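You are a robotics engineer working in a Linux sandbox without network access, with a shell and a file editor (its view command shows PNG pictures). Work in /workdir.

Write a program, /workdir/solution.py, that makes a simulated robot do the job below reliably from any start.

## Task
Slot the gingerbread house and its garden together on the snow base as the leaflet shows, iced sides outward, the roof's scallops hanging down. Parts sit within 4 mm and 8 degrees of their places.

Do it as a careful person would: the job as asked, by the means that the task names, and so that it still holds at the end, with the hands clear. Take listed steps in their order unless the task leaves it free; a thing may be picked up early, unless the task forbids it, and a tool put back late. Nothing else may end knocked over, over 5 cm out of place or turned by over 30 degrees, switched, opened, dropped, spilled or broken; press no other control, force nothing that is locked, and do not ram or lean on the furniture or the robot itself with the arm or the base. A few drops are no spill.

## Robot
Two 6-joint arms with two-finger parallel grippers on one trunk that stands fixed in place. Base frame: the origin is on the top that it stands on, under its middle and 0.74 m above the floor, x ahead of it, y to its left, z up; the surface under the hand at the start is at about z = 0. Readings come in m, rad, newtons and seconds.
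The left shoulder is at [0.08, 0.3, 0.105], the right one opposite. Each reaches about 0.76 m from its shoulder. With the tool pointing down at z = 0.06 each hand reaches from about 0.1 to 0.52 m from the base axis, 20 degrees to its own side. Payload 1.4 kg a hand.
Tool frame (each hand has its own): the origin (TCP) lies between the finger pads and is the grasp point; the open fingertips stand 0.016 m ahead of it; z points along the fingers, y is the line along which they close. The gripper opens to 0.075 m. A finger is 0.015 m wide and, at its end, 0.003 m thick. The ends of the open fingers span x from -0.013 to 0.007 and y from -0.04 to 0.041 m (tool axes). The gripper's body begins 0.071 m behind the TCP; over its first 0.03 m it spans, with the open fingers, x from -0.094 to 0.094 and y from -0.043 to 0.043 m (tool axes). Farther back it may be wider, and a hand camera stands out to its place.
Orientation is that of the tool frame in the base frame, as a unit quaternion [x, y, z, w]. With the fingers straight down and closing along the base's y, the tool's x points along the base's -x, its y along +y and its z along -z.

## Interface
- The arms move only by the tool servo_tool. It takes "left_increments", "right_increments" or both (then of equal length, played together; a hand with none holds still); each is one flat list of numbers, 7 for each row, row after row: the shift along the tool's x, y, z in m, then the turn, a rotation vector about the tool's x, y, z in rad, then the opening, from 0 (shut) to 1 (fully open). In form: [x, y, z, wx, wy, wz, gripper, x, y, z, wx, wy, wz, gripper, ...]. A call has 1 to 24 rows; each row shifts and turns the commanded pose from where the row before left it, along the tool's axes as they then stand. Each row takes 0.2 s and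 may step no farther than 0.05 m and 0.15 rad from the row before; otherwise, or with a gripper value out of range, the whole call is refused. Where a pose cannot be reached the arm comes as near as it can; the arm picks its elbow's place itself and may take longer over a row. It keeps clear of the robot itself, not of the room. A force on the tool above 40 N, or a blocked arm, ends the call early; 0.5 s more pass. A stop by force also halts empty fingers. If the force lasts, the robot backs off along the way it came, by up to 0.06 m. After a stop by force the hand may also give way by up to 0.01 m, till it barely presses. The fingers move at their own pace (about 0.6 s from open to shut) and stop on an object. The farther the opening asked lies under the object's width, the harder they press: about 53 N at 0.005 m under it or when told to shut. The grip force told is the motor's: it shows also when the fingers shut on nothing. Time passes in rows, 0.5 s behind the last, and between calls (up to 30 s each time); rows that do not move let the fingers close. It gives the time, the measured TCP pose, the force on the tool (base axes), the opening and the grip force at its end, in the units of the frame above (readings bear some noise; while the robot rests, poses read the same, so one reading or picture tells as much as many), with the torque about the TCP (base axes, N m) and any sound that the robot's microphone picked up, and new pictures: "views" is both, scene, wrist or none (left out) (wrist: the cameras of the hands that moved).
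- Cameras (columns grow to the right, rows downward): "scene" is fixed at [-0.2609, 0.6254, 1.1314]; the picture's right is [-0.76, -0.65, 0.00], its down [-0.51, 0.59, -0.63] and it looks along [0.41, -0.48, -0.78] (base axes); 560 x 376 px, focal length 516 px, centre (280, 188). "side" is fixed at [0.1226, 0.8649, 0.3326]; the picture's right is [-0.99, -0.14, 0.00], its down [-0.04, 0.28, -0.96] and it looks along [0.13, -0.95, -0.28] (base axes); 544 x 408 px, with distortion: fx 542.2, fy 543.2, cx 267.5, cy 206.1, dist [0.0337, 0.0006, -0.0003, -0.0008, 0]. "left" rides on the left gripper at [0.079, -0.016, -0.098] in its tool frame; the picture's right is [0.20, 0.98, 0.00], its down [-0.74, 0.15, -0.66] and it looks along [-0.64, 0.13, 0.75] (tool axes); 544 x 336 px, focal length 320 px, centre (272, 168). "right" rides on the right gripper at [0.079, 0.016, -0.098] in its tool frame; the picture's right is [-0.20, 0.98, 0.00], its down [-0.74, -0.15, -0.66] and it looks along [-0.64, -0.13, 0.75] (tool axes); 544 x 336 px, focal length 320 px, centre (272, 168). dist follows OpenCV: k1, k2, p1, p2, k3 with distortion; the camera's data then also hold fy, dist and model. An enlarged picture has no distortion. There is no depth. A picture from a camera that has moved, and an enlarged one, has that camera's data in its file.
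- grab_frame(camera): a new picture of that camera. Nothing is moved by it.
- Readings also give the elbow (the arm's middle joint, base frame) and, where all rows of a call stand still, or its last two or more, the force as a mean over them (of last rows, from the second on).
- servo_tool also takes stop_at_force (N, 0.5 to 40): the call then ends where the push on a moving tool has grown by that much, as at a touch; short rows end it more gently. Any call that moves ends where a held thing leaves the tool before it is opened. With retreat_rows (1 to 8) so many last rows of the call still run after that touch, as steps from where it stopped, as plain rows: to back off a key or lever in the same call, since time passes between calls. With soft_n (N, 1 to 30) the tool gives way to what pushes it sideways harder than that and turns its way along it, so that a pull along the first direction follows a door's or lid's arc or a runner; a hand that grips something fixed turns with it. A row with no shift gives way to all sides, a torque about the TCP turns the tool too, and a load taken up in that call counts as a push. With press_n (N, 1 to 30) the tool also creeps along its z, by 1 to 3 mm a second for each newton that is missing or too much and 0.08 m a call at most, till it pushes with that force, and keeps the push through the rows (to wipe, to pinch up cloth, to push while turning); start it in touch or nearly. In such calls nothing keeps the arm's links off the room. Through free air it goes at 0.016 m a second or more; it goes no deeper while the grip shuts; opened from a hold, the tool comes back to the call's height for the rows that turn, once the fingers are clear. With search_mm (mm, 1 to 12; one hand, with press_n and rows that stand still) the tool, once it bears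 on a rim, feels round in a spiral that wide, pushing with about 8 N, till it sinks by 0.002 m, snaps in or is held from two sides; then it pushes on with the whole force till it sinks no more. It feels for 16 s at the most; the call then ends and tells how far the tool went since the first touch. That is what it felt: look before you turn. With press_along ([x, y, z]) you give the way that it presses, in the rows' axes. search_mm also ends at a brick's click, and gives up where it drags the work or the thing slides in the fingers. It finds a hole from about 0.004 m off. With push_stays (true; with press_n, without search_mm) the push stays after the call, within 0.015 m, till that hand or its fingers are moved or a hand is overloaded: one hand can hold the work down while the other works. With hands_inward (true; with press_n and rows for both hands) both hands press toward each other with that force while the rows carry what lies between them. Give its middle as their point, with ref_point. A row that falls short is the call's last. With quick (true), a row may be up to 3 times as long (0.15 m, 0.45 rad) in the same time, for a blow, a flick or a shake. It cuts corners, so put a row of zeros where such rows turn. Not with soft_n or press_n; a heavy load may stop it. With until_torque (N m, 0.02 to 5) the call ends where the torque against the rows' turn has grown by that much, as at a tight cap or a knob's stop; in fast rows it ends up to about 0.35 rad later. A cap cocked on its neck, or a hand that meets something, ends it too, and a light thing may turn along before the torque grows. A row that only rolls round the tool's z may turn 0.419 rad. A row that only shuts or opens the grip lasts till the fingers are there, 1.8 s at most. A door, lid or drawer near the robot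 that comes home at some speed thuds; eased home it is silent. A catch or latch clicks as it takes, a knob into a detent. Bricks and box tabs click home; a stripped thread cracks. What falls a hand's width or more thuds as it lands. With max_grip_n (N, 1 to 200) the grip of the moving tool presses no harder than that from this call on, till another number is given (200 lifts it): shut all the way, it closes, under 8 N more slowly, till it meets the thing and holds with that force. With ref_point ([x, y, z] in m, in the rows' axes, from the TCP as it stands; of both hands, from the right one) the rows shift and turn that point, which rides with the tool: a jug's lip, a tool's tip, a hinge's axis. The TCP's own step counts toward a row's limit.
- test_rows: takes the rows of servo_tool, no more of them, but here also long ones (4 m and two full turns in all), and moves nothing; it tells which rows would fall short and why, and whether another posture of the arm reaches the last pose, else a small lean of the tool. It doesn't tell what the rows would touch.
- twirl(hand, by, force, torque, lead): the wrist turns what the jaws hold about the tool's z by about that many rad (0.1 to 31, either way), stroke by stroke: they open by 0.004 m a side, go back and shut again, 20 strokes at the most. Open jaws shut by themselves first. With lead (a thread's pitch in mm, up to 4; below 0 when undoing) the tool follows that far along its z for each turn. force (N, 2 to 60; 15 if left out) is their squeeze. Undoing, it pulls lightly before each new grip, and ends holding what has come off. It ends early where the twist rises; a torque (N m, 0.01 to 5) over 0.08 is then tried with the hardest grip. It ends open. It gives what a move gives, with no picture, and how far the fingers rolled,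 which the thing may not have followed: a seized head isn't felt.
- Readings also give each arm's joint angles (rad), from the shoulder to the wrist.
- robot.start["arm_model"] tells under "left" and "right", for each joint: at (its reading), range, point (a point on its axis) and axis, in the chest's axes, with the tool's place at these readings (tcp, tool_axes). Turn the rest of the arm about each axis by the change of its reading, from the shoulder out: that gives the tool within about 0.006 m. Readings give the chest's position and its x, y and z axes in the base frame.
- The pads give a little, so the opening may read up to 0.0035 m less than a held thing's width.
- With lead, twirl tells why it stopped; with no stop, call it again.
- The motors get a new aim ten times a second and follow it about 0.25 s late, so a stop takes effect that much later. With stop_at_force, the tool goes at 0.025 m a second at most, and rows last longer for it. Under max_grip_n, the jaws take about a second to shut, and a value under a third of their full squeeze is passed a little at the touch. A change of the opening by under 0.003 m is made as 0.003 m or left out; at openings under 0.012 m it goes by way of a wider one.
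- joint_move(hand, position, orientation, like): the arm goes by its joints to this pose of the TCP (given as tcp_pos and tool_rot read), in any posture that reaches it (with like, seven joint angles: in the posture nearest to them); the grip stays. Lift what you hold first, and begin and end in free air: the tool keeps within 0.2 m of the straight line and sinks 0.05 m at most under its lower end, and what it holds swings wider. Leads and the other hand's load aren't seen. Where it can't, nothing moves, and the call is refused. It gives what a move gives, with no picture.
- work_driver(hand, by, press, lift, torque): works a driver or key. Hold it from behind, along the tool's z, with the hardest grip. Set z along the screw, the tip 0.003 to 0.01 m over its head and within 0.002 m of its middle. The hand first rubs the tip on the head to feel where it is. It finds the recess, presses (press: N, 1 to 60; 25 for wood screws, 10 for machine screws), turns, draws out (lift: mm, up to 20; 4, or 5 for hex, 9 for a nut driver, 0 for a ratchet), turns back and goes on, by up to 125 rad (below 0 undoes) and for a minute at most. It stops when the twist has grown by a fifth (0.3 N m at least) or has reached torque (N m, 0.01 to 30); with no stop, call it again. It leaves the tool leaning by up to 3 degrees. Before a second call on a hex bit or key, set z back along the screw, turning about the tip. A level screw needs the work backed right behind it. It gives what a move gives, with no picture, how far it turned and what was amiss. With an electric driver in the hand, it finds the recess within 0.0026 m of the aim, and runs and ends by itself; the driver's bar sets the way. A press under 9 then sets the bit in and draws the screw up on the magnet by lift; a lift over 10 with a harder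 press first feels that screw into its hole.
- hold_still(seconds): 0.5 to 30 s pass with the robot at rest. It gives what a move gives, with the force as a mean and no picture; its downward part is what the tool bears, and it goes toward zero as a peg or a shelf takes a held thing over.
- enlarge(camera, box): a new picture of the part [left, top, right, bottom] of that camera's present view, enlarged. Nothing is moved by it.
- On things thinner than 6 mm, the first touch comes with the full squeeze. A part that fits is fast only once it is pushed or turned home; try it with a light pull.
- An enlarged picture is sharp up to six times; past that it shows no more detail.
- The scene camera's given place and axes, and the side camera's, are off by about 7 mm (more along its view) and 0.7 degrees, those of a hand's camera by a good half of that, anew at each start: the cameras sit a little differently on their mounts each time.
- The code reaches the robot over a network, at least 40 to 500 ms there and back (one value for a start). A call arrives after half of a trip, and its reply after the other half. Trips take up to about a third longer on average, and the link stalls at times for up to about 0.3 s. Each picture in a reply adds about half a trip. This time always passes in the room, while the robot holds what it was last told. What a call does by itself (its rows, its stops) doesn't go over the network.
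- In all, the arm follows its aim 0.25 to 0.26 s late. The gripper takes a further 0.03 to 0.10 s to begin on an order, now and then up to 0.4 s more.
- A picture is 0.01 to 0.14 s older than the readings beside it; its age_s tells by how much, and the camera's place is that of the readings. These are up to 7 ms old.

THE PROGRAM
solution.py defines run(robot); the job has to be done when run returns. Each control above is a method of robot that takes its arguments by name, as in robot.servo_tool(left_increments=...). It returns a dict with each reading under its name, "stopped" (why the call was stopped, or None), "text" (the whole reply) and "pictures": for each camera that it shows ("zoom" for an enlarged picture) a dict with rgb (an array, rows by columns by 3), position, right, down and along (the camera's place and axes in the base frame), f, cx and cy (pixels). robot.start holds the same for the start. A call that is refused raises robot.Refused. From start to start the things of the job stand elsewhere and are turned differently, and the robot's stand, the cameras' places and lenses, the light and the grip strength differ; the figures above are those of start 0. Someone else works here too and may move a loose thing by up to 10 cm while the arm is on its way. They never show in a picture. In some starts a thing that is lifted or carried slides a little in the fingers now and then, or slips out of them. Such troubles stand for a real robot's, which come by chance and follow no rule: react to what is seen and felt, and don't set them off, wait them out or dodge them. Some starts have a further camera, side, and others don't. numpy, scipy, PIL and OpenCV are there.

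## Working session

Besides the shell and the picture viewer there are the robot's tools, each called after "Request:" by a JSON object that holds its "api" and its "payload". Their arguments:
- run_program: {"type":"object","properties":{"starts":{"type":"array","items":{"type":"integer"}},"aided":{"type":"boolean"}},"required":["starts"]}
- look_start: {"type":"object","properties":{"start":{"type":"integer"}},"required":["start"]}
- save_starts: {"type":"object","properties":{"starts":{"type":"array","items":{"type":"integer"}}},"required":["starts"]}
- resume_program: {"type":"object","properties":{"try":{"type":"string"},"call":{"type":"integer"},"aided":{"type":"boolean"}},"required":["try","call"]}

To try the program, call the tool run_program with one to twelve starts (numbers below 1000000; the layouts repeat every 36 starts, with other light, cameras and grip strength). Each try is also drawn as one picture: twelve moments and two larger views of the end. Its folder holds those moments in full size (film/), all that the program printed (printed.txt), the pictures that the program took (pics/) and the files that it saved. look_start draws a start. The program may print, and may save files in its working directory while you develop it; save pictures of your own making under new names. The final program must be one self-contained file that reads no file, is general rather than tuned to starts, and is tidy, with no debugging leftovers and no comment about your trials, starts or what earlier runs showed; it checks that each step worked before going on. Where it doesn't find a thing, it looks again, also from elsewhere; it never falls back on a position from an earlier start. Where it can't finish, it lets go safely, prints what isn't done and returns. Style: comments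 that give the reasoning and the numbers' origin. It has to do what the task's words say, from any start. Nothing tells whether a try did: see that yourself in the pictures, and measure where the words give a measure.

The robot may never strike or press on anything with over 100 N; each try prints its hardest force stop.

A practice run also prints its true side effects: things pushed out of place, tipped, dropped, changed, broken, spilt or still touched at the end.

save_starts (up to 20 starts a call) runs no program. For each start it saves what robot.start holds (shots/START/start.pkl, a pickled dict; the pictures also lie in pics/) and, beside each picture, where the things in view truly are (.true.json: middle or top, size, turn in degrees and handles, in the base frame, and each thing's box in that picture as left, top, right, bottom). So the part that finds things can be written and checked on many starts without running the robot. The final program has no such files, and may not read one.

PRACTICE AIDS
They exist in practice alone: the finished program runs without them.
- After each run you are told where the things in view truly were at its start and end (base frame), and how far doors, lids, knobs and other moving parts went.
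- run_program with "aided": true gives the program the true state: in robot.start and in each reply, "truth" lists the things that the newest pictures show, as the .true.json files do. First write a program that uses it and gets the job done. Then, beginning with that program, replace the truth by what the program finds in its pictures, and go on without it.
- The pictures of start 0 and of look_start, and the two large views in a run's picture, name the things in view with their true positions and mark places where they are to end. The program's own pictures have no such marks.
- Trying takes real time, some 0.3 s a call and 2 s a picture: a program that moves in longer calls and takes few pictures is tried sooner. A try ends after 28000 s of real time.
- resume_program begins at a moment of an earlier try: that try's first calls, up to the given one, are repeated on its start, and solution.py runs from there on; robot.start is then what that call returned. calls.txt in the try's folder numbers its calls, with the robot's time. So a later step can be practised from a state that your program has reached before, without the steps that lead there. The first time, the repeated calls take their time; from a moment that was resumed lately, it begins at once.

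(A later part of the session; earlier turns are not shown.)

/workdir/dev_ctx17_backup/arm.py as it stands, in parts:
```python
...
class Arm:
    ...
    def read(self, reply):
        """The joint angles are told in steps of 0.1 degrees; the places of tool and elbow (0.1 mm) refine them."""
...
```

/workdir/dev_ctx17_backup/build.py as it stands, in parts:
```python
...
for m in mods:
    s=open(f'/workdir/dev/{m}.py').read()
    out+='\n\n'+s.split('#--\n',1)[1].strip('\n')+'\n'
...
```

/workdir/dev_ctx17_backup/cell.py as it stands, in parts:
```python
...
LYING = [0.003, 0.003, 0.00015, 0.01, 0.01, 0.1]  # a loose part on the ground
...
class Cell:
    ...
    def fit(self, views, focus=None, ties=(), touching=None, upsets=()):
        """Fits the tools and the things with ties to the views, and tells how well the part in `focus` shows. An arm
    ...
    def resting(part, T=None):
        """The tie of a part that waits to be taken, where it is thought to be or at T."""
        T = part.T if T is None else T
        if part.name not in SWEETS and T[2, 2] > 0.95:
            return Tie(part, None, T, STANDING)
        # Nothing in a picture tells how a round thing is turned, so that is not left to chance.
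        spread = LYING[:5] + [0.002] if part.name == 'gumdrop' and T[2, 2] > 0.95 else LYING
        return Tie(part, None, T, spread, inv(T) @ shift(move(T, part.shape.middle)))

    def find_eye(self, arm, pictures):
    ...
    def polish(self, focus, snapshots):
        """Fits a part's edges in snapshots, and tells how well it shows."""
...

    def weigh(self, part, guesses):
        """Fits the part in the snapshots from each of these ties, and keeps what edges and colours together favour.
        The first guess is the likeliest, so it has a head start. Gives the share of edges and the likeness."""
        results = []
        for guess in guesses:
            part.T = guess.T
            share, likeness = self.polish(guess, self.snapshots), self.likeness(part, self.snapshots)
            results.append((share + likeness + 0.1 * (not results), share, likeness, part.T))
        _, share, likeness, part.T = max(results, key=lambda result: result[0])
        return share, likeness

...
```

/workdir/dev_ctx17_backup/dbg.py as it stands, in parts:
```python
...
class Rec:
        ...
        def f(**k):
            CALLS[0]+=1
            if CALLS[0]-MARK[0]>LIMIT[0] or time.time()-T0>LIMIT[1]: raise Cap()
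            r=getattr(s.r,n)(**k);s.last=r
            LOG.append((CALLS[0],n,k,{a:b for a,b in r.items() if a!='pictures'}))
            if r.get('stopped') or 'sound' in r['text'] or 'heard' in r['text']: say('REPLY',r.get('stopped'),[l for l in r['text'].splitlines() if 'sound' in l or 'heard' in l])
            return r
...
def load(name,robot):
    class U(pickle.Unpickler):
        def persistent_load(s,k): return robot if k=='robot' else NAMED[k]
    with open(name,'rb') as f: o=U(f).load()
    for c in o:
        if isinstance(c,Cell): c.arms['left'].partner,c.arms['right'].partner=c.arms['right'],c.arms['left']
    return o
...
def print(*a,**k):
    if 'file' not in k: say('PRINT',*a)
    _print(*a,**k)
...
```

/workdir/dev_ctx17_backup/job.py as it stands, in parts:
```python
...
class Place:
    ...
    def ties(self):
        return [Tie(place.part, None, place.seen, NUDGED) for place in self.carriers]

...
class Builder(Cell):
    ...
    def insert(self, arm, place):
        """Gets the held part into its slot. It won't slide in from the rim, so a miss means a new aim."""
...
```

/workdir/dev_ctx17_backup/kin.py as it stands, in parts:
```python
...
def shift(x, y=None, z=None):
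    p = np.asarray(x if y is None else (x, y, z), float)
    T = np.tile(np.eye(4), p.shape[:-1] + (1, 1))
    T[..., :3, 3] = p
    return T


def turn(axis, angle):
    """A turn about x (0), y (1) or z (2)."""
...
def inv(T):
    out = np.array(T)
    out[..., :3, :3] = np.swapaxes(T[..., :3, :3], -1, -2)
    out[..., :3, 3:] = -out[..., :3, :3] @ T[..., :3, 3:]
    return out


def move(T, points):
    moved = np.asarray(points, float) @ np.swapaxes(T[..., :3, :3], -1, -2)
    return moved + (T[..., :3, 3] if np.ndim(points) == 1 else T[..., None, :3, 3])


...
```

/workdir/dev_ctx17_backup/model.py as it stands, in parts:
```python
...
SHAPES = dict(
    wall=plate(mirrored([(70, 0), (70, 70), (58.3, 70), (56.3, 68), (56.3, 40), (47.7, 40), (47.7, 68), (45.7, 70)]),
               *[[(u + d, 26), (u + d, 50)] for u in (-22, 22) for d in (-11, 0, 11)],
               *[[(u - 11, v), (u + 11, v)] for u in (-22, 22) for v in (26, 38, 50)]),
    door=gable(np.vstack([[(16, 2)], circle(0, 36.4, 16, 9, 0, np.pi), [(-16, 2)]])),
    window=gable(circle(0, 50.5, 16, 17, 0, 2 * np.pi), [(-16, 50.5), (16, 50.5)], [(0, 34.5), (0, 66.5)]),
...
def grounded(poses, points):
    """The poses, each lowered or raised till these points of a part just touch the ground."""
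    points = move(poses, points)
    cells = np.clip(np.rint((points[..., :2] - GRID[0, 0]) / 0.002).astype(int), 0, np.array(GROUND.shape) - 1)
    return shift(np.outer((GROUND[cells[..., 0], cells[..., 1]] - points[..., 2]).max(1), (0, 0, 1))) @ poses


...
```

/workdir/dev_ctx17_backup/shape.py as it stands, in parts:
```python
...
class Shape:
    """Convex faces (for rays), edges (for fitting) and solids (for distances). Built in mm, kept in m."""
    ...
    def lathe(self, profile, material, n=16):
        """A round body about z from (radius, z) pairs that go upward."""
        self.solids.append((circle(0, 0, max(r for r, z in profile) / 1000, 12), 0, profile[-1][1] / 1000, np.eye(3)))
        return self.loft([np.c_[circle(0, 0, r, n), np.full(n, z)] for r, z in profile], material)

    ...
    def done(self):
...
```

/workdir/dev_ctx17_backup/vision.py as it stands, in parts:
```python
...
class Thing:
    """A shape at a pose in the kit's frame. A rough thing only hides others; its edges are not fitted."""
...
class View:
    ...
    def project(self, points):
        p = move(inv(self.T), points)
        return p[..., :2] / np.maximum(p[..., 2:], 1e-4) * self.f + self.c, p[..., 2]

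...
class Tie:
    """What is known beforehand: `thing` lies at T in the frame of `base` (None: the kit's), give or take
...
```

Request:
{"api": "run_program", "payload": {"starts": [18,20,21,24,57,60]}}

```text
start 18: the program ran to its end; ended at 322 s after 119 calls; force stops 0; side effects: none; picture: runs/074_start18/film.png
truly, at the start (base frame, m): gingerbread side wall middle [0.24, 0.25, 0.047], turned -90.0 degrees; gingerbread side wall middle [0.31, 0.25, 0.047], turned -90.0 degrees; gingerbread door gable middle [0.4, -0.2, 0.071], turned -90.0 degrees; gingerbread window gable middle [0.475, -0.2, 0.071], turned -90.0 degrees; gingerbread roof panel middle [0.39, 0.25, 0.045], turned -90.0 degrees; gingerbread roof panel middle [0.465, 0.25, 0.045], turned -90.0 degrees; gingerbread ridge strip middle [0.3, 0.392, 0.026], turned -90.0 degrees; gingerbread chimney middle [0.439, -0.426, 0.01], turned -6.0 degrees; gumdrop middle [0.195, -0.351, 0.008], turned 83.0 degrees; peppermint stick middle [0.385, -0.345, 0.042], turned -90.0 degrees; gingerbread fence middle [0.24, -0.155, 0.03], turned -90.0 degrees; gumdrop middle [0.523, -0.306, 0.008], turned 101.0 degrees; peppermint stick middle [0.455, -0.345, 0.042], turned -90.0 degrees; gingerbread fence middle [0.24, -0.245, 0.03], turned -90.0 degrees; gingerbread fir tree middle [0.32, -0.155, 0.05], turned -90.0 degrees; gingerbread man middle [0.32, -0.24, 0.047], turned -90.0 degrees
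truly, at the end (base frame, m): gingerbread side wall middle [0.24, 0.25, 0.047], turned -90.0 degrees; gingerbread side wall middle [0.31, 0.25, 0.047], turned -90.0 degrees; gingerbread door gable middle [0.4, -0.2, 0.071], turned -90.0 degrees; gingerbread window gable middle [0.475, -0.2, 0.071], turned -90.0 degrees; gingerbread roof panel middle [0.39, 0.25, 0.045], turned -90.0 degrees; gingerbread roof panel middle [0.465, 0.25, 0.045], turned -90.0 degrees; gingerbread ridge strip middle [0.3, 0.392, 0.026], turned -90.0 degrees; gingerbread chimney middle [0.439, -0.426, 0.01], turned -6.0 degrees; gumdrop middle [0.195, -0.351, 0.008], turned 83.0 degrees; peppermint stick middle [0.385, -0.345, 0.042], turned -90.0 degrees; gingerbread fence middle [0.24, -0.155, 0.03], turned -90.0 degrees; gumdrop middle [0.523, -0.306, 0.008], turned 101.0 degrees; peppermint stick middle [0.455, -0.345, 0.042], turned -90.0 degrees; gingerbread fence middle [0.24, -0.245, 0.03], turned -90.0 degrees; gingerbread fir tree middle [0.32, -0.155, 0.05], turned -90.0 degrees; gingerbread man middle [0.32, -0.24, 0.047], turned -90.0 degrees
[ 529.6 -303.6    8.5] [175.6  90.   10.3] [-0.97, -0.25, -0.0]

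start 20: the program ran to its end; ended at 135 s after 67 calls; force stops 0; side effects: none; picture: runs/074_start20/film.png
truly, at the start (base frame, m): gingerbread side wall middle [0.24, 0.25, 0.047], turned -90.0 degrees; gingerbread side wall middle [0.31, 0.25, 0.047], turned -90.0 degrees; gingerbread door gable middle [0.4, -0.2, 0.071], turned -90.0 degrees; gingerbread window gable middle [0.475, -0.2, 0.071], turned -90.0 degrees; gingerbread roof panel middle [0.39, 0.25, 0.045], turned -90.0 degrees; gingerbread roof panel middle [0.465, 0.25, 0.045], turned -90.0 degrees; gingerbread ridge strip middle [0.3, 0.392, 0.026], turned -90.0 degrees; gingerbread chimney middle [0.364, -0.159, 0.027], turned 51.0 degrees; gumdrop middle [0.433, -0.299, 0.02], turned -131.0 degrees; peppermint stick middle [0.385, -0.345, 0.042], turned -90.0 degrees; gingerbread fence middle [0.24, -0.155, 0.03], turned -90.0 degrees; gumdrop middle [0.516, -0.288, 0.009], turned -102.0 degrees; peppermint stick middle [0.455, -0.345, 0.042], turned -90.0 degrees; gingerbread fence middle [0.24, -0.245, 0.03], turned -90.0 degrees; gingerbread fir tree middle [0.32, -0.155, 0.05], turned -90.0 degrees; gingerbread man middle [0.32, -0.24, 0.047], turned -90.0 degrees
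truly, at the end (base frame, m): gingerbread side wall middle [0.24, 0.25, 0.047], turned -90.0 degrees; gingerbread side wall middle [0.31, 0.25, 0.047], turned -90.0 degrees; gingerbread door gable middle [0.4, -0.2, 0.071], turned -90.0 degrees; gingerbread window gable middle [0.475, -0.2, 0.071], turned -90.0 degrees; gingerbread roof panel middle [0.39, 0.25, 0.045], turned -90.0 degrees; gingerbread roof panel middle [0.465, 0.25, 0.045], turned -90.0 degrees; gingerbread ridge strip middle [0.3, 0.392, 0.026], turned -90.0 degrees; gingerbread chimney middle [0.364, -0.159, 0.027], turned 51.0 degrees; gumdrop middle [0.433, -0.299, 0.02], turned -131.0 degrees; peppermint stick middle [0.385, -0.345, 0.042], turned -90.0 degrees; gingerbread fence middle [0.24, -0.155, 0.03], turned -90.0 degrees; gumdrop middle [0.516, -0.288, 0.009], turned -102.0 degrees; peppermint stick middle [0.455, -0.345, 0.042], turned -90.0 degrees; gingerbread fence middle [0.24, -0.245, 0.03], turned -90.0 degrees; gingerbread fir tree middle [0.32, -0.155, 0.05], turned -90.0 degrees; gingerbread man middle [0.32, -0.24, 0.047], turned -90.0 degrees
[ 432.9 -299.     9. ] [ -0.1   0.1 -89.3] [0.0, -0.0, 1.0]
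[ 506.2 -286.3    8.6] [17.4 90.   7.3] [0.98, -0.17, 0.0]

start 21: the program ran to its end; ended at 124 s after 67 calls; force stops 0; side effects: none; picture: runs/074_start21/film.png
truly, at the start (base frame, m): gingerbread side wall middle [0.24, 0.25, 0.047], turned -90.0 degrees; gingerbread side wall middle [0.31, 0.25, 0.047], turned -90.0 degrees; gingerbread door gable middle [0.4, -0.2, 0.071], turned -90.0 degrees; gingerbread window gable middle [0.475, -0.2, 0.071], turned -90.0 degrees; gingerbread roof panel middle [0.39, 0.25, 0.045], turned -90.0 degrees; gingerbread roof panel middle [0.465, 0.25, 0.045], turned -90.0 degrees; gingerbread ridge strip middle [0.3, 0.392, 0.026], turned -90.0 degrees; gingerbread chimney middle [0.347, -0.427, 0.01], turned -136.0 degrees; gumdrop middle [0.437, -0.128, 0.02], turned -3.0 degrees; peppermint stick middle [0.385, -0.345, 0.042], turned -90.0 degrees; gingerbread fence middle [0.24, -0.155, 0.03], turned -90.0 degrees; gumdrop middle [0.522, -0.305, 0.008], turned -97.0 degrees; peppermint stick middle [0.455, -0.345, 0.042], turned -90.0 degrees; gingerbread fence middle [0.24, -0.245, 0.03], turned -90.0 degrees; gingerbread fir tree middle [0.32, -0.155, 0.05], turned -90.0 degrees; gingerbread man middle [0.32, -0.24, 0.047], turned -90.0 degrees
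truly, at the end (base frame, m): gingerbread side wall middle [0.24, 0.25, 0.047], turned -90.0 degrees; gingerbread side wall middle [0.31, 0.25, 0.047], turned -90.0 degrees; gingerbread door gable middle [0.4, -0.2, 0.071], turned -90.0 degrees; gingerbread window gable middle [0.475, -0.2, 0.071], turned -90.0 degrees; gingerbread roof panel middle [0.39, 0.25, 0.045], turned -90.0 degrees; gingerbread roof panel middle [0.465, 0.25, 0.045], turned -90.0 degrees; gingerbread ridge strip middle [0.3, 0.392, 0.026], turned -90.0 degrees; gingerbread chimney middle [0.347, -0.427, 0.01], turned -136.0 degrees; gumdrop middle [0.437, -0.128, 0.02], turned -3.0 degrees; peppermint stick middle [0.385, -0.345, 0.042], turned -90.0 degrees; gingerbread fence middle [0.24, -0.155, 0.03], turned -90.0 degrees; gumdrop middle [0.522, -0.305, 0.008], turned -97.0 degrees; peppermint stick middle [0.455, -0.345, 0.042], turned -90.0 degrees; gingerbread fence middle [0.24, -0.245, 0.03], turned -90.0 degrees; gingerbread fir tree middle [0.32, -0.155, 0.05], turned -90.0 degrees; gingerbread man middle [0.32, -0.24, 0.047], turned -90.0 degrees
[ 511.7 -304.8    8.5] [14.2 90.  12.2] [1.0, -0.03, 0.0]
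[ 437.2 -128.     9. ] [-0.   0.  -6.6] [0.0, 0.0, 1.0]

start 24: the program ran to its end; ended at 122 s after 64 calls; force stops 0; side effects: none; picture: runs/074_start24/film.png
truly, at the start (base frame, m): gingerbread side wall middle [0.24, 0.25, 0.047], turned -90.0 degrees; gingerbread side wall middle [0.31, 0.25, 0.047], turned -90.0 degrees; gingerbread door gable middle [0.4, -0.2, 0.071], turned -90.0 degrees; gingerbread window gable middle [0.475, -0.2, 0.071], turned -90.0 degrees; gingerbread roof panel middle [0.39, 0.25, 0.045], turned -90.0 degrees; gingerbread roof panel middle [0.465, 0.25, 0.045], turned -90.0 degrees; gingerbread ridge strip middle [0.3, 0.392, 0.026], turned -90.0 degrees; gingerbread chimney middle [0.42, -0.373, 0.027], turned -131.0 degrees; gumdrop middle [0.192, -0.184, 0.008], turned -99.0 degrees; peppermint stick middle [0.385, -0.345, 0.042], turned -90.0 degrees; gingerbread fence middle [0.24, -0.155, 0.03], turned -90.0 degrees; gumdrop middle [0.364, -0.263, 0.02], turned 9.0 degrees; peppermint stick middle [0.455, -0.345, 0.042], turned -90.0 degrees; gingerbread fence middle [0.24, -0.245, 0.03], turned -90.0 degrees; gingerbread fir tree middle [0.32, -0.155, 0.05], turned -90.0 degrees; gingerbread man middle [0.32, -0.24, 0.047], turned -90.0 degrees
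truly, at the end (base frame, m): gingerbread side wall middle [0.24, 0.25, 0.047], turned -90.0 degrees; gingerbread side wall middle [0.31, 0.25, 0.047], turned -90.0 degrees; gingerbread door gable middle [0.4, -0.2, 0.071], turned -90.0 degrees; gingerbread window gable middle [0.475, -0.2, 0.071], turned -90.0 degrees; gingerbread roof panel middle [0.39, 0.25, 0.045], turned -90.0 degrees; gingerbread roof panel middle [0.465, 0.25, 0.045], turned -90.0 degrees; gingerbread ridge strip middle [0.3, 0.392, 0.026], turned -90.0 degrees; gingerbread chimney middle [0.42, -0.373, 0.027], turned -131.0 degrees; gumdrop middle [0.192, -0.184, 0.008], turned -99.0 degrees; peppermint stick middle [0.385, -0.345, 0.042], turned -90.0 degrees; gingerbread fence middle [0.24, -0.155, 0.03], turned -90.0 degrees; gumdrop middle [0.364, -0.263, 0.02], turned 9.0 degrees; peppermint stick middle [0.455, -0.345, 0.042], turned -90.0 degrees; gingerbread fence middle [0.24, -0.245, 0.03], turned -90.0 degrees; gingerbread fir tree middle [0.32, -0.155, 0.05], turned -90.0 degrees; gingerbread man middle [0.32, -0.24, 0.047], turned -90.0 degrees
[ 364.1 -263.2    9. ] [ 0.   0.  66.5] [0.0, 0.0, 1.0]
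[ 184.7 -186.     8.5] [19.2 90.  34.1] [0.97, 0.26, 0.0]

start 57: the program ran to its end; ended at 129 s after 67 calls; force stops 0; side effects: none; picture: runs/074_start57/film.png
truly, at the start (base frame, m): gingerbread side wall middle [0.24, 0.25, 0.047], turned -90.0 degrees; gingerbread side wall middle [0.31, 0.25, 0.047], turned -90.0 degrees; gingerbread door gable middle [0.4, -0.2, 0.071], turned -90.0 degrees; gingerbread window gable middle [0.475, -0.2, 0.071], turned -90.0 degrees; gingerbread roof panel middle [0.39, 0.25, 0.045], turned -90.0 degrees; gingerbread roof panel middle [0.465, 0.25, 0.045], turned -90.0 degrees; gingerbread ridge strip middle [0.3, 0.392, 0.026], turned -90.0 degrees; gingerbread chimney middle [0.347, -0.427, 0.01], turned -136.0 degrees; gumdrop middle [0.437, -0.128, 0.02], turned -3.0 degrees; peppermint stick middle [0.385, -0.345, 0.042], turned -90.0 degrees; gingerbread fence middle [0.24, -0.155, 0.03], turned -90.0 degrees; gumdrop middle [0.522, -0.305, 0.008], turned -97.0 degrees; peppermint stick middle [0.455, -0.345, 0.042], turned -90.0 degrees; gingerbread fence middle [0.24, -0.245, 0.03], turned -90.0 degrees; gingerbread fir tree middle [0.32, -0.155, 0.05], turned -90.0 degrees; gingerbread man middle [0.32, -0.24, 0.047], turned -90.0 degrees
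truly, at the end (base frame, m): gingerbread side wall middle [0.24, 0.25, 0.047], turned -90.0 degrees; gingerbread side wall middle [0.31, 0.25, 0.047], turned -90.0 degrees; gingerbread door gable middle [0.4, -0.2, 0.071], turned -90.0 degrees; gingerbread window gable middle [0.475, -0.2, 0.071], turned -90.0 degrees; gingerbread roof panel middle [0.39, 0.25, 0.045], turned -90.0 degrees; gingerbread roof panel middle [0.465, 0.25, 0.045], turned -90.0 degrees; gingerbread ridge strip middle [0.3, 0.392, 0.026], turned -90.0 degrees; gingerbread chimney middle [0.347, -0.427, 0.01], turned -136.0 degrees; gumdrop middle [0.437, -0.128, 0.02], turned -3.0 degrees; peppermint stick middle [0.385, -0.345, 0.042], turned -90.0 degrees; gingerbread fence middle [0.24, -0.155, 0.03], turned -90.0 degrees; gumdrop middle [0.522, -0.305, 0.008], turned -97.0 degrees; peppermint stick middle [0.455, -0.345, 0.042], turned -90.0 degrees; gingerbread fence middle [0.24, -0.245, 0.03], turned -90.0 degrees; gingerbread fir tree middle [0.32, -0.155, 0.05], turned -90.0 degrees; gingerbread man middle [0.32, -0.24, 0.047], turned -90.0 degrees
[ 511.8 -304.2    8.5] [21.9 90.  17.4] [1.0, -0.08, 0.0]
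[ 437. -128.    9.] [-0.  0. 20.] [0.0, 0.0, 1.0]

start 60: the program ran to its end; ended at 124 s after 64 calls; force stops 0; side effects: none; picture: runs/074_start60/film.png
truly, at the start (base frame, m): gingerbread side wall middle [0.24, 0.25, 0.047], turned -90.0 degrees; gingerbread side wall middle [0.31, 0.25, 0.047], turned -90.0 degrees; gingerbread door gable middle [0.4, -0.2, 0.071], turned -90.0 degrees; gingerbread window gable middle [0.475, -0.2, 0.071], turned -90.0 degrees; gingerbread roof panel middle [0.39, 0.25, 0.045], turned -90.0 degrees; gingerbread roof panel middle [0.465, 0.25, 0.045], turned -90.0 degrees; gingerbread ridge strip middle [0.3, 0.392, 0.026], turned -90.0 degrees; gingerbread chimney middle [0.42, -0.373, 0.027], turned -131.0 degrees; gumdrop middle [0.192, -0.184, 0.008], turned -99.0 degrees; peppermint stick middle [0.385, -0.345, 0.042], turned -90.0 degrees; gingerbread fence middle [0.24, -0.155, 0.03], turned -90.0 degrees; gumdrop middle [0.364, -0.263, 0.02], turned 9.0 degrees; peppermint stick middle [0.455, -0.345, 0.042], turned -90.0 degrees; gingerbread fence middle [0.24, -0.245, 0.03], turned -90.0 degrees; gingerbread fir tree middle [0.32, -0.155, 0.05], turned -90.0 degrees; gingerbread man middle [0.32, -0.24, 0.047], turned -90.0 degrees
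truly, at the end (base frame, m): gingerbread side wall middle [0.24, 0.25, 0.047], turned -90.0 degrees; gingerbread side wall middle [0.31, 0.25, 0.047], turned -90.0 degrees; gingerbread door gable middle [0.4, -0.2, 0.071], turned -90.0 degrees; gingerbread window gable middle [0.475, -0.2, 0.071], turned -90.0 degrees; gingerbread roof panel middle [0.39, 0.25, 0.045], turned -90.0 degrees; gingerbread roof panel middle [0.465, 0.25, 0.045], turned -90.0 degrees; gingerbread ridge strip middle [0.3, 0.392, 0.026], turned -90.0 degrees; gingerbread chimney middle [0.42, -0.373, 0.027], turned -131.0 degrees; gumdrop middle [0.192, -0.184, 0.008], turned -99.0 degrees; peppermint stick middle [0.385, -0.345, 0.042], turned -90.0 degrees; gingerbread fence middle [0.24, -0.155, 0.03], turned -90.0 degrees; gumdrop middle [0.364, -0.263, 0.02], turned 9.0 degrees; peppermint stick middle [0.455, -0.345, 0.042], turned -90.0 degrees; gingerbread fence middle [0.24, -0.245, 0.03], turned -90.0 degrees; gingerbread fir tree middle [0.32, -0.155, 0.05], turned -90.0 degrees; gingerbread man middle [0.32, -0.24, 0.047], turned -90.0 degrees
[ 363.9 -263.2    9. ] [ -0.    0.  -37.6] [0.0, 0.0, 1.0]
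[ 184.5 -186.2    8.5] [-32.5  90.  -16.2] [0.96, 0.28, 0.0]
```

```bash
cd /workdir/dev; cat off.py; cat > /tmp/g0.py <<'E'
import sys;sys.path.insert(0,'/workdir/dev')
from dbg import *
class FakeRobot: pass
D={s:load(f'/workdir/runs/074_start{s}/gum.pkl',FakeRobot()) for s in (18,20,21,24,57,60)}
TRUE={18:[(195,-351,83),(523,-306,101)],20:[(516,-288,-102)],21:[(522,-305,-97)],24:[(192,-184,-99)]};TRUE[57]=TRUE[21];TRUE[60]=TRUE[24]
CASES=[]
for s,(b,data) in D.items():
    for x,y,yaw in TRUE[s]:
        m=np.array([x,y,8.3])/1000
        CASES.append((s,b,m,yaw,[d for d in data if np.linalg.norm(d[0]-m)<0.03]))
def crop(v,m,Ts=(),size=200,txt=''):
    px,z=v.project(m);h=0.022*v.f/z;k=size/2/h
    M=np.array([[k,0,size/2-k*px[0]],[0,k,size/2-k*px[1]]])
    im=cv2.warpAffine(np.ascontiguousarray(v.rgb[:,:,::-1]),M,(size,size),flags=cv2.INTER_CUBIC)
    for T,c in zip(Ts,((0,255,0),(255,255,0))):
        q=(v.project(move(T,SHAPES['gumdrop'].corners))[0]-px)*k+size/2
        cv2.polylines(im,[cv2.convexHull(np.rint(q*16).astype(np.int32))],True,c,1,cv2.LINE_AA,4)
    cv2.putText(im,txt,(2,12),0,0.45,(0,255,255),1)
    return im
def sheet(rows,name):
    n=max(map(len,rows));cv2.imwrite(name,np.vstack([np.hstack(r+[0*rows[-1][0]]*(n-len(r))) for r in rows]))
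E
cat > /tmp/g1.py <<'E'
exec(open('/tmp/g0.py').read())
rows=[]
for s,b,m,yaw,data in CASES:
    T=[p.T for p in b.parts if p.name=='gumdrop' and np.linalg.norm(p.T[:3,3]-m)<0.03]
    print(s,len(data),[int(d[2].f) for d in data])
    rows.append([crop(d[2],m,T,txt=str(s)) for d in data[:8]])
sheet(rows,'/tmp/s.jpg')
E
python3 /tmp/g1.py; grep -E "spot|polish|find" ../runs/074_start18/log.txt | cut -c1-150 | head -40
```

```text
# offline helper: a fake robot from a saved start
from dbg import *
class FakeRobot: pass
def fake(s):
    r=FakeRobot();r.start=pickle.load(open(f'/workdir/shots/{s}/start.pkl','rb'))
    c=Builder(r);c.locate(r.start['pictures']);return c
import dbg
from v import sheet
def refit(d,n):
    c,views,a,k=load(f'/workdir/runs/{d}/f{n:03d}.pkl',FakeRobot())
    return c,views,a,k
def wire(view,things,box,scale,only=None):
    """crop with thin model edges"""
    x0,y0,x1,y1=box
    im=cv2.resize(np.ascontiguousarray(view.rgb[y0:y1,x0:x1,::-1]),None,fx=scale,fy=scale,interpolation=cv2.INTER_CUBIC)
    pts,al,ow=Probes.edge_points(view,things,.35,[])
    px,z=view.project(pts);ok=(px>(x0,y0)).all(1)&(px<(x1,y1)).all(1)&(z>.02);px=px[ok];z=z[ok]
    dep=Caster(view,things).cast(px[:,None]+np.array([[.03,.02],[-.03,-.02],[.02,-.03],[-.02,.03]]))[1].max(1)
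    for q in px[dep>z-.0012]: cv2.circle(im,tuple(np.rint(((q-(x0,y0)+.5)*scale-.5)*16).astype(int)),10,(0,255,0),-1,cv2.LINE_AA,4)
    return im
18 2 [652, 686]
18 7 [629, 703, 627, 626, 611, 705, 652]
20 7 [785, 754, 673, 643, 944, 747, 753]
21 7 [763, 664, 894, 655, 732, 673, 660]
24 7 [656, 648, 648, 644, 633, 624, 652]
57 7 [763, 664, 622, 648, 732, 761, 774]
60 7 [608, 624, 594, 643, 694, 622, 626]
[25 36]   > spot (0) gumdrop 0.50 [ 529.7 -305.2    8.5] [174.2  90.    0. ]
[36 54]   > spot (0) gumdrop 0.67 [ 530.8 -303.7    8.5] [165.  90.   0.]
[36 54] polish 7 gumdrop 0.61 x1 [ 529.6 -303.6    8.5] [175.6  90.   10.3]
[36 54]   > find (11) gumdrop [ 529.6 -303.6    8.5] [175.6  90.   10.3] True
[36 57]   > spot (0) gumdrop 0.18 [389.8 359.9   9. ] [  0.    0.  -29.9]
[40 70]   > spot (0) gumdrop 0.48 [ 195.4 -350.7    0. ] [   0.     0.  -140.4]
[49 88]   > spot (0) gumdrop 0.70 [ 197.1 -350.4    0. ] [  0.    0.  -50.5]
[49 89] polish 11 gumdrop 0.23 x2 [ 197.1 -350.4    0. ] [  0.    0.  -50.5]
[49 92]   > spot (0) gumdrop 0.19 [387.6 357.1  17.5] [-78.  90.   0.]
[52 104]   > spot (0) gumdrop 0.17 [389.8 321.9  21. ] [  0.    0.  -34.9]
[56 118]   > spot (0) gumdrop 0.18 [398.8 381.3  17.5] [ -7.8 -90.    0. ]
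[59 129]   > spot (0) gumdrop 0.19 [392.6 384.8  17.5] [ 75. -90.   0.]
[63 141]   > spot (0) gumdrop 0.19 [390.1 374.5   9. ] [  0.    0.  -22.8]
[66 153]   > spot (0) gumdrop 0.19 [390.3 374.3   9. ] [  0.    0.  -41.6]
[69 165]   > spot (0) gumdrop 0.19 [389.6 377.1   9. ] [  0.    0.  -17.4]
[72 178]   > spot (0) gumdrop 0.18 [389.  368.7  17.5] [-105.5  -90.     0. ]
[75 191]   > spot (0) gumdrop 0.13 [385.7 351.1   9. ] [   0.     0.  -122.2]
[81 213]   > spot (0) gumdrop 0.15 [389.1 335.5  21. ] [  0.    0.  -40.6]
[84 227]   > spot (0) gumdrop 0.00 [  81.1 -515.2    8.5] [-114.5   90.     0. ]
[87 243]   > spot (0) gumdrop 0.03 [471.9 268.1  21. ] [ 0.   0.  40.9]
[90 259]   > spot (0) gumdrop 0.05 [ 429.7 -428.     8.5] [-4.8 90.   0. ]
[93 275]   > spot (0) gumdrop 0.00 [  65.2 -516.5    8.5] [-41.2 -90.    0. ]
[96 284]   > find (60) gumdrop [ 330. -300.    0.] [0. 0. 0.] False
```

View /tmp/s.jpg

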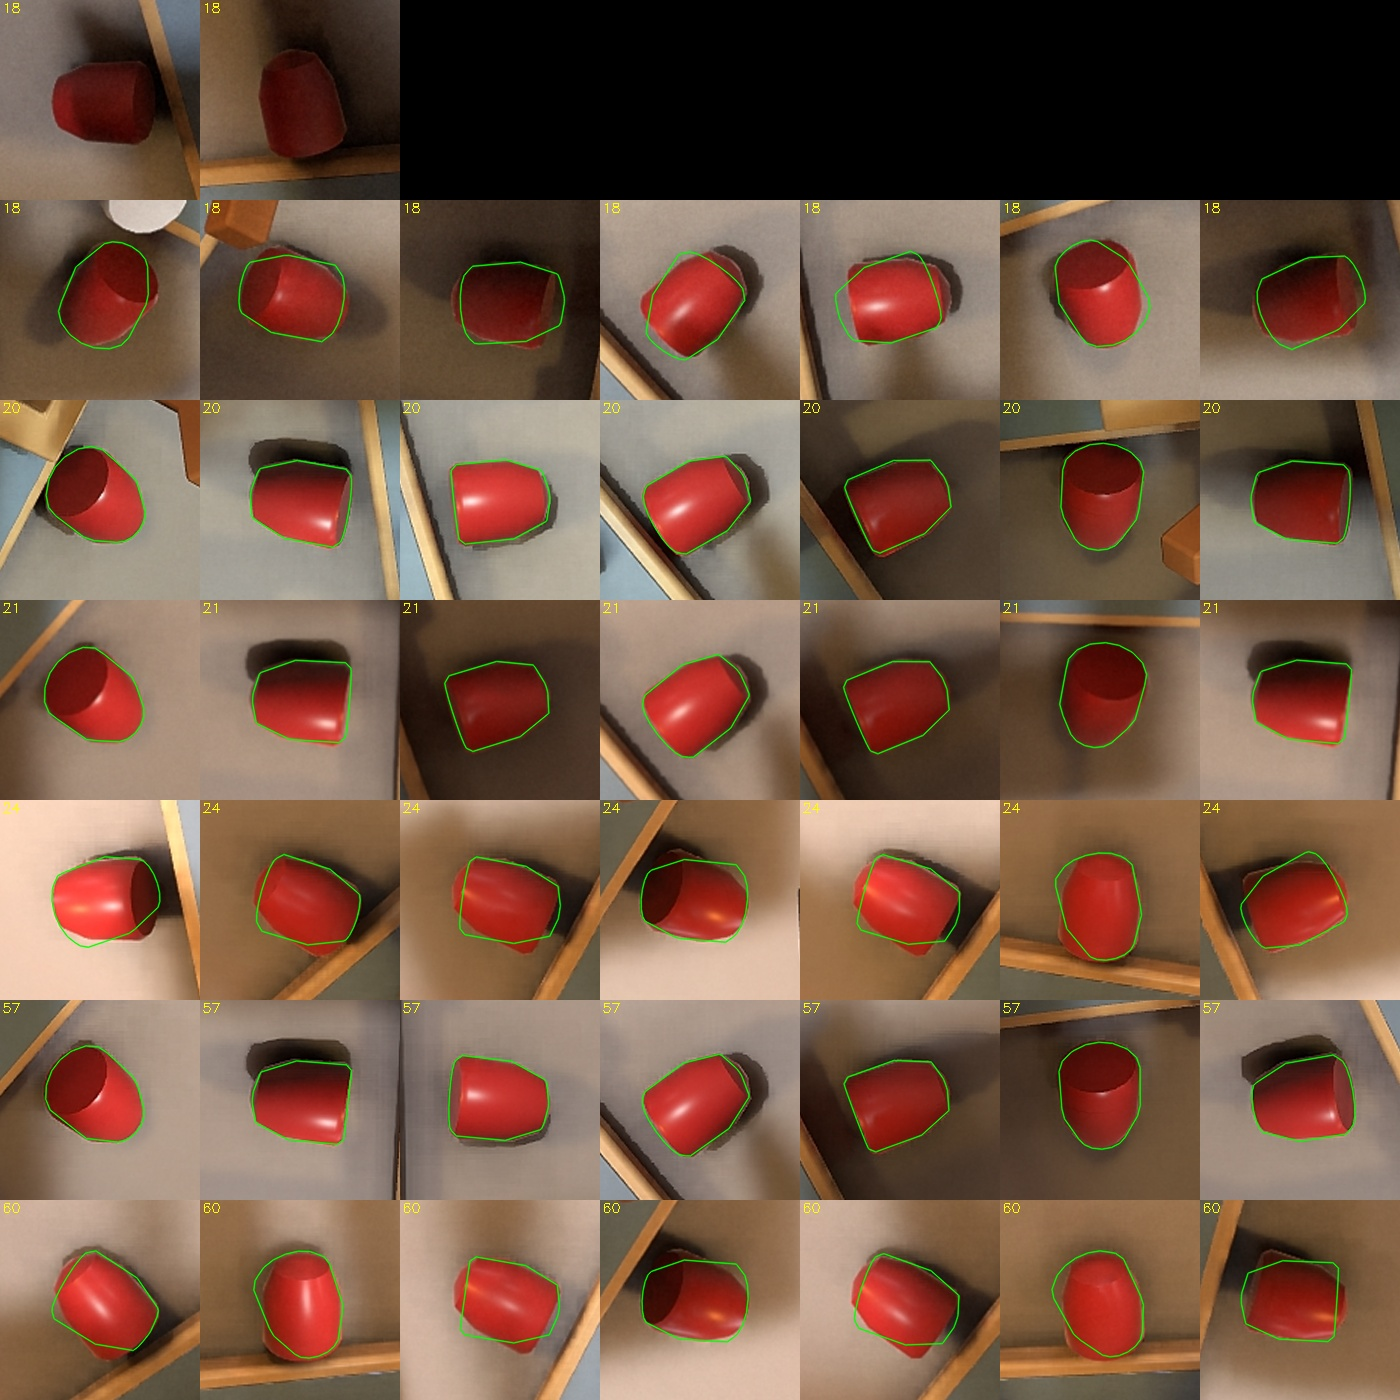

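```bash
cd /workdir/dev; sed -n '/def loft/,/def lathe/p' shape.py; cat > /tmp/g2.py <<'E'
exec(open('/tmp/g0.py').read())
import time
def guesses(part,m,n=12):
    att=[np.eye(4),turn(1,np.pi)]+[turn(2,a)@turn(1,np.pi/2) for a in np.arange(n)*2*np.pi/n]
    return grounded(shift(m)@np.array(att)@shift(-part.shape.middle),part.shape.corners)
PROF={'old':None,'new':[(8.9,0),(8.4,12.5),(5.5,20.8)]}
for name,prof in PROF.items():
  shape=SHAPES['gumdrop'] if prof is None else Shape().lathe(prof,'red').done()
  for zoom in (1,2):
    print(name,zoom)
    for s,b,m,yaw,data in CASES:
        b.parts=[p for p in b.parts if p.name!='gumdrop']
        ax=np.array([-np.sin(np.radians(yaw)),np.cos(np.radians(yaw)),0]);ax*=np.sign(ax[0]*(m[0]-0.35))
        out=''
        for pair in ((0,1),(3,4),(5,6)):
            if pair[1]>=len(data): continue
            snaps=[(data[i][zoom],data[i][3]) for i in pair]
            part=Thing('gumdrop',shape);res=[];t=time.time()
            for T in guesses(part,m+np.random.randn(3)*0.001):
                part.T=T;sh=b.polish(b.resting(part,T),snaps)
                res.append((sh,np.degrees(np.arccos(np.clip(part.T[:3,2]@ax,-1,1)))))
            good=max([r for r in res if r[1]<25],default=(0,0));bad=max(r for r in res if r[1]>=25)
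            out+=' | %.2f(%2.0f) vs %.2f(%3.0f)%s'%(*good,*bad,' X' if bad[0]>=good[0] else '  ')
        print(' ',s,out,'%.1fs'%(time.time()-t))
E
OMP_NUM_THREADS=1 OPENBLAS_NUM_THREADS=1 python3 /tmp/g2.py
```

```text
    def loft(self, rings, material, crease=0.6):
        """A body through counter-clockwise rings that go up along z. Faces whose normals' product is over `crease` blend."""
        n = len(rings[0])
        outs = [np.tile((0.0, 0.0, -1.0), (n, 1))]
        for low, high in zip(rings, rings[1:]):
            out = np.cross(np.roll(low + high, -1, 0) - low - high, high - low)
            outs.append(out / np.linalg.norm(out, axis=1)[:, None])
        outs.append(-outs[0])
        for k, ring in enumerate(rings):
            for i in range(n):
                j = (i + 1) % n
                if k or crease > -1:
                    self.edge(ring[i], ring[j], outs[k][i], outs[k + 1][i],
                              OUTLINE if outs[k][i] @ outs[k + 1][i] > crease else SHARP)
                if k:
                    self.face([rings[k - 1][i], rings[k - 1][j], ring[j], ring[i]], material)
                    self.edge(rings[k - 1][j], ring[j], outs[k][i], outs[k][j], OUTLINE)
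        for ring in (rings[0][::-1], rings[-1]):
            for i in range(0, n, 2):
                self.face([ring.mean(0), ring[i], ring[i + 1], ring[(i + 2) % n]], material)
        return self

    def lathe(self, profile, material, n=16):
old 1
  18  | 0.59( 3) vs 0.47(158)   3.9s
  18  | 0.92(10) vs 0.58(169)   | 0.94( 9) vs 0.64(165)   | 0.90(10) vs 0.59(167)   4.5s
  20  | 0.86( 7) vs 0.42(166)   | 0.68( 8) vs 0.53(162)   | 0.88( 8) vs 0.54( 90)   1.5s
  21  | 0.83( 4) vs 0.52( 90)   | 0.81( 4) vs 0.57(161)   | 0.91( 3) vs 0.48(168)   4.6s
  24  | 0.79( 8) vs 0.60(171)   | 0.79( 8) vs 0.52(166)   | 0.91( 8) vs 0.49( 36)   1.8s
  57  | 0.81( 3) vs 0.58( 90)   | 0.81( 6) vs 0.65(162)   | 0.88( 4) vs 0.53( 90)   1.7s
  60  | 0.82( 7) vs 0.52(174)   | 0.82( 8) vs 0.41( 36)   | 0.88(10) vs 0.46(176)   2.0s
old 2
  18  | 0.55( 5) vs 0.38(160)   4.8s
  18  | 0.71(10) vs 0.46(159)   | 0.82( 9) vs 0.38(169)   | 0.78(11) vs 0.39(150)   6.0s
  20  | 0.71( 2) vs 0.37( 90)   | 0.71( 2) vs 0.37(165)   | 0.69( 4) vs 0.40(164)   7.0s
  21  | 0.68( 1) vs 0.33( 90)   | 0.90( 4) vs 0.37(163)   | 0.80( 4) vs 0.36(169)   5.9s
  24  | 0.71( 5) vs 0.48(167)   | 0.61( 8) vs 0.28(171)   | 0.77( 8) vs 0.41(172)   8.4s
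  57  | 0.66( 2) vs 0.35( 90)   | 0.86( 5) vs 0.37(163)   | 0.67( 3) vs 0.37( 90)   7.3s
  60  | 0.77( 7) vs 0.46(170)   | 0.75(11) vs 0.32(171)   | 0.63(12) vs 0.42(172)   7.0s
new 1
  18  | 0.55( 3) vs 0.45(161)   4.0s
  18  | 0.84( 9) vs 0.46(163)   | 0.74( 9) vs 0.56(148)   | 0.77(10) vs 0.45(141)   4.7s
  20  | 0.62( 7) vs 0.41(162)   | 0.72( 8) vs 0.60(163)   | 0.85( 5) vs 0.44( 90)   4.1s
  21  | 0.74( 4) vs 0.36(168)   | 0.77( 4) vs 0.55(163)   | 0.78( 4) vs 0.39( 97)   5.5s
  24  | 0.75( 8) vs 0.55(164)   | 0.83( 8) vs 0.39(166)   | 0.78( 9) vs 0.48(168)   7.7s
  57  | 0.89( 4) vs 0.37( 90)   | 0.85( 1) vs 0.56(162)   | 0.84( 0) vs 0.52( 90)   5.2s
  60  | 0.76( 6) vs 0.45(172)   | 0.83( 9) vs 0.41(165)   | 0.69( 8) vs 0.46( 90)   7.3s
new 2
  18  | 0.35( 7) vs 0.31(157)   4.5s
  18  | 0.53( 6) vs 0.28(139)   | 0.60( 8) vs 0.35(139)   | 0.50( 9) vs 0.32(169)   6.1s
  20  | 0.53( 2) vs 0.30(162)   | 0.55( 4) vs 0.27(162)   | 0.51( 2) vs 0.37(161)   6.9s
  21  | 0.57( 3) vs 0.23( 90)   | 0.67( 4) vs 0.33(157)   | 0.49( 4) vs 0.26(173)   6.4s
  24  | 0.53( 7) vs 0.34(159)   | 0.58(11) vs 0.25(171)   | 0.59( 8) vs 0.29(171)   8.2s
  57  | 0.58( 5) vs 0.24( 90)   | 0.69( 5) vs 0.31(143)   | 0.52( 3) vs 0.29(157)   8.1s
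  60  | 0.51( 9) vs 0.31( 90)   | 0.64(12) vs 0.27(141)   | 0.59( 9) vs 0.29( 90)   7.6s
```

```bash
cd /workdir/dev; cat /tmp/ed.py; python3 - <<'E'
import re
def sub(f,a,b):
    s=open(f).read();assert s.count(a)==1,(f,a,s.count(a));open(f,'w').write(s.replace(a,b))
sub('cell.py',"""        spread = LYING[:5] + [0.002] if part.name == 'gumdrop' and T[2, 2] > 0.95 else LYING
        return Tie(part, None, T, spread, inv(T) @ shift(move(T, part.shape.middle)))
""","""        spread = LYING[:5] + [0.002] if part.name == 'gumdrop' and abs(T[2, 2]) > 0.95 else LYING
        return Tie(part, None, T, spread, inv(T) @ shift(move(T, part.shape.middle)))

    def attitudes(self, part):
        \"\"\"Ties for the part as it is thought to rest, and for all that its colours can't tell from that. A gumdrop
        is plain red and about as tall as wide: it may as well stand on either end, or lie any way round.\"\"\"
        if part.name != 'gumdrop':
            return [self.resting(part)]
        turns = np.array([np.eye(4), turn(1, np.pi), *turn(2, np.arange(12) * np.pi / 6) @ turn(1, np.pi / 2)])
        poses = shift(move(part.T, part.shape.middle)) @ turns @ shift(-part.shape.middle)
        rise = move(part.T, part.shape.corners)[:, 2].min() - move(poses, part.shape.corners)[..., 2].min(1)
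        return [self.resting(part, T) for T in (part.T, *shift(np.outer(rise, (0, 0, 1))) @ poses)]
""")
sub('cell.py','''    def weigh(self, part, guesses):
        """Fits the part in the snapshots from each of these ties, and keeps what edges and colours together favour.
        The first guess is the likeliest, so it has a head start. Gives the share of edges and the likeness."""
        results = []
        for guess in guesses:
            part.T = guess.T
            share, likeness = self.polish(guess, self.snapshots), self.likeness(part, self.snapshots)
''','''    def best_fit(self, ties, snapshots):
        """The pose with the most edges among the fits from each of these ties, and their shares. The part stays as it is."""
        part, before, fits = ties[0].thing, ties[0].thing.T, []
        for tie in ties:
            part.T = tie.T
            fits.append((self.polish(tie, snapshots), part.T))
        part.T = before
        return max(fits, key=lambda fit: fit[0])[1], [share for share, _ in fits]

    def weigh(self, part, guesses):
        """Fits the part in the snapshots from each of these ties, and keeps what edges and colours together favour.
        The first guess is the likeliest, so it has a head start. Gives the share of edges and the likeness."""
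        results = []
        for guess in guesses:
            part.T = guess.T
            share, likeness = self.polish(guess, self.snapshots), self.likeness(part, self.snapshots)
''')
E
cat > /tmp/g3.py <<'E'
exec(open('/tmp/g0.py').read())
import time
shape=SHAPES['gumdrop']
ALL=list(CASES)
for s,(b,data) in D.items():
    for p in b.parts:
        if p.name=='gumdrop' and p.T[2,2]>.9:
            m=move(p.T,shape.middle);ALL.append((s,b,m,None,[d for d in data if np.linalg.norm(d[0]-m)<0.03]))
for zoom in ((1,),(1,2)):
    print(zoom)
    for s,b,m,yaw,data in ALL:
        b.parts=[p for p in b.parts if p.name!='gumdrop']
        if yaw is None: ax=np.array([0,0,1.]);z=0.009
        else: ax=np.array([-np.sin(np.radians(yaw)),np.cos(np.radians(yaw)),0]);ax*=np.sign(ax[0]*(m[0]-0.35));z=0
        out=''
        for pair in ((0,1),(3,4),(5,6)):
            if pair[1]>=len(data): continue
            snaps=[(data[i][k],data[i][3]) for i in pair for k in zoom]
            part=Thing('gumdrop',shape,shift(*(m[:2]+np.random.randn(2)*0.0015),z));t=time.time();res=[]
            for tie in b.attitudes(part):
                part.T=tie.T;sh=b.polish(tie,snaps)
                res.append((sh,np.degrees(np.arccos(np.clip(part.T[:3,2]@ax,-1,1))),b.likeness(part,snaps) if sh>.4 else 0))
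            good=max([r for r in res if r[1]<25],default=(0,0,0));bad=max(r for r in res if r[1]>=25)
            out+=' | %.2f(%2.0f) L%.2f vs %.2f(%3.0f) L%.2f%s'%(*good,*bad,' X' if bad[0]>=good[0] else '  ')
        print(' ',s,out,'%.1fs'%(time.time()-t))
E
OMP_NUM_THREADS=1 OPENBLAS_NUM_THREADS=1 python3 /tmp/g3.py; ls ../runs | tail -22 | tr '\n' ' '; for r in ../runs/070_*; do grep -B3 "> approach" $r/log.txt | grep -B1 "  gumdrop" | grep -o "fit [0-9]*" | tr '\n' ' '; echo $r; done
```

```text
def sub(f,a,b):
    f='/workdir/dev/'+f
    s=open(f).read(); assert s.count(a)==1,(f,a,s.count(a)); open(f,'w').write(s.replace(a,b))
def between(f,a,b,new):
    f='/workdir/dev/'+f
    s=open(f).read(); assert s.count(a)==1,(f,a,s.count(a)); i=s.index(a); j=s.index(b,i) if b else len(s)
    open(f,'w').write(s[:i]+new+s[j:])
(1,)
  18  | 0.62( 3) L0.57 vs 0.47(159) L0.56   5.1s
  18  | 0.91(11) L0.47 vs 0.58( 29) L0.43   | 0.94(10) L0.67 vs 0.63(166) L0.61   | 0.92(10) L0.57 vs 0.56(143) L0.54   5.8s
  20  | 0.88( 8) L0.60 vs 0.51(164) L0.60   | 0.68( 9) L0.65 vs 0.60(163) L0.63   | 0.80( 8) L0.36 vs 0.54(162) L0.36   2.2s
  21  | 0.83( 4) L0.65 vs 0.61(174) L0.52   | 0.82( 4) L0.60 vs 0.49(145) L0.56   | 0.90( 3) L0.43 vs 0.55(170) L0.37   6.5s
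  24  | 0.86( 9) L0.49 vs 0.62(172) L0.46   | 0.94( 7) L0.51 vs 0.51(164) L0.46   | 0.92(10) L0.16 vs 0.51(169) L0.10   2.4s
  57  | 0.77( 2) L0.63 vs 0.55( 90) L0.54   | 0.85( 7) L0.59 vs 0.60(162) L0.56   | 0.88( 4) L0.61 vs 0.58(161) L0.59   2.7s
  60  | 0.79( 9) L0.59 vs 0.56(170) L0.49   | 0.91( 7) L0.60 vs 0.51(143) L0.54   | 0.83( 9) L0.05 vs 0.43( 90) L-0.01   2.5s
  20  | 0.85( 0) L0.65 vs 0.49( 90) L0.56   2.4s
  21  | 0.79( 0) L0.59 vs 0.51( 90) L0.51   2.5s
  24  | 0.89( 0) L0.58 vs 0.53( 90) L0.50   2.9s
  57  | 0.88( 0) L0.61 vs 0.49( 90) L0.51   2.7s
  60  | 0.90( 0) L0.55 vs 0.45( 90) L0.46   2.8s
(1, 2)
  18  | 0.59( 4) L0.72 vs 0.42(160) L0.71   11.3s
  18  | 0.80(10) L0.59 vs 0.57(158) L0.55   | 0.89( 9) L0.77 vs 0.47(169) L0.72   | 0.84(10) L0.69 vs 0.47(173) L0.56   14.9s
  20  | 0.77( 3) L0.78 vs 0.43(168) L0.72   | 0.72( 5) L0.76 vs 0.48(164) L0.73   | 0.75( 4) L0.49 vs 0.47(165) L0.49   18.1s
  21  | 0.78( 1) L0.78 vs 0.40( 90) L0.00   | 0.92( 4) L0.72 vs 0.49(163) L0.69   | 0.86( 2) L0.60 vs 0.43(167) L0.55   15.0s
  24  | 0.78( 5) L0.64 vs 0.57(168) L0.58   | 0.74( 8) L0.68 vs 0.40(176) L0.00   | 0.84(10) L0.42 vs 0.48(173) L0.38   20.1s
  57  | 0.75( 2) L0.77 vs 0.42( 90) L0.62   | 0.89( 5) L0.69 vs 0.47(163) L0.66   | 0.76( 3) L0.77 vs 0.44( 90) L0.62   19.1s
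  60  | 0.82(10) L0.71 vs 0.53(171) L0.58   | 0.83(10) L0.73 vs 0.39(168) L0.00   | 0.80(12) L0.19 vs 0.51(176) L0.12   20.2s
  20  | 0.76( 0) L0.78 vs 0.50( 89) L0.63   21.8s
  21  | 0.62( 0) L0.72 vs 0.46(180) L0.64   22.2s
  24  | 0.73( 0) L0.65 vs 0.39( 90) L0.00   23.3s
  57  | 0.65( 0) L0.72 vs 0.42( 90) L0.58   20.3s
  60  | 0.72( 0) L0.67 vs 0.35( 90) L0.00   20.5s
069_start54 069_start55 070_start110 070_start37 070_start78 070_start81 070_start88 070_start91 071_start81 072_start81 073_start20 073_start21 073_start22 073_start23 073_start24 073_start25 074_start18 074_start20 074_start21 074_start24 074_start57 074_start60 fit 92 fit 98 ../runs/070_start110
fit 94 fit 100 fit 107 fit 113 ../runs/070_start37
fit 93 fit 99 fit 106 ../runs/070_start78
../runs/070_start81
fit 85 fit 91 fit 97 fit 104 fit 110 ../runs/070_start88
fit 95 fit 101 fit 107 fit 114 fit 120 ../runs/070_start91
```

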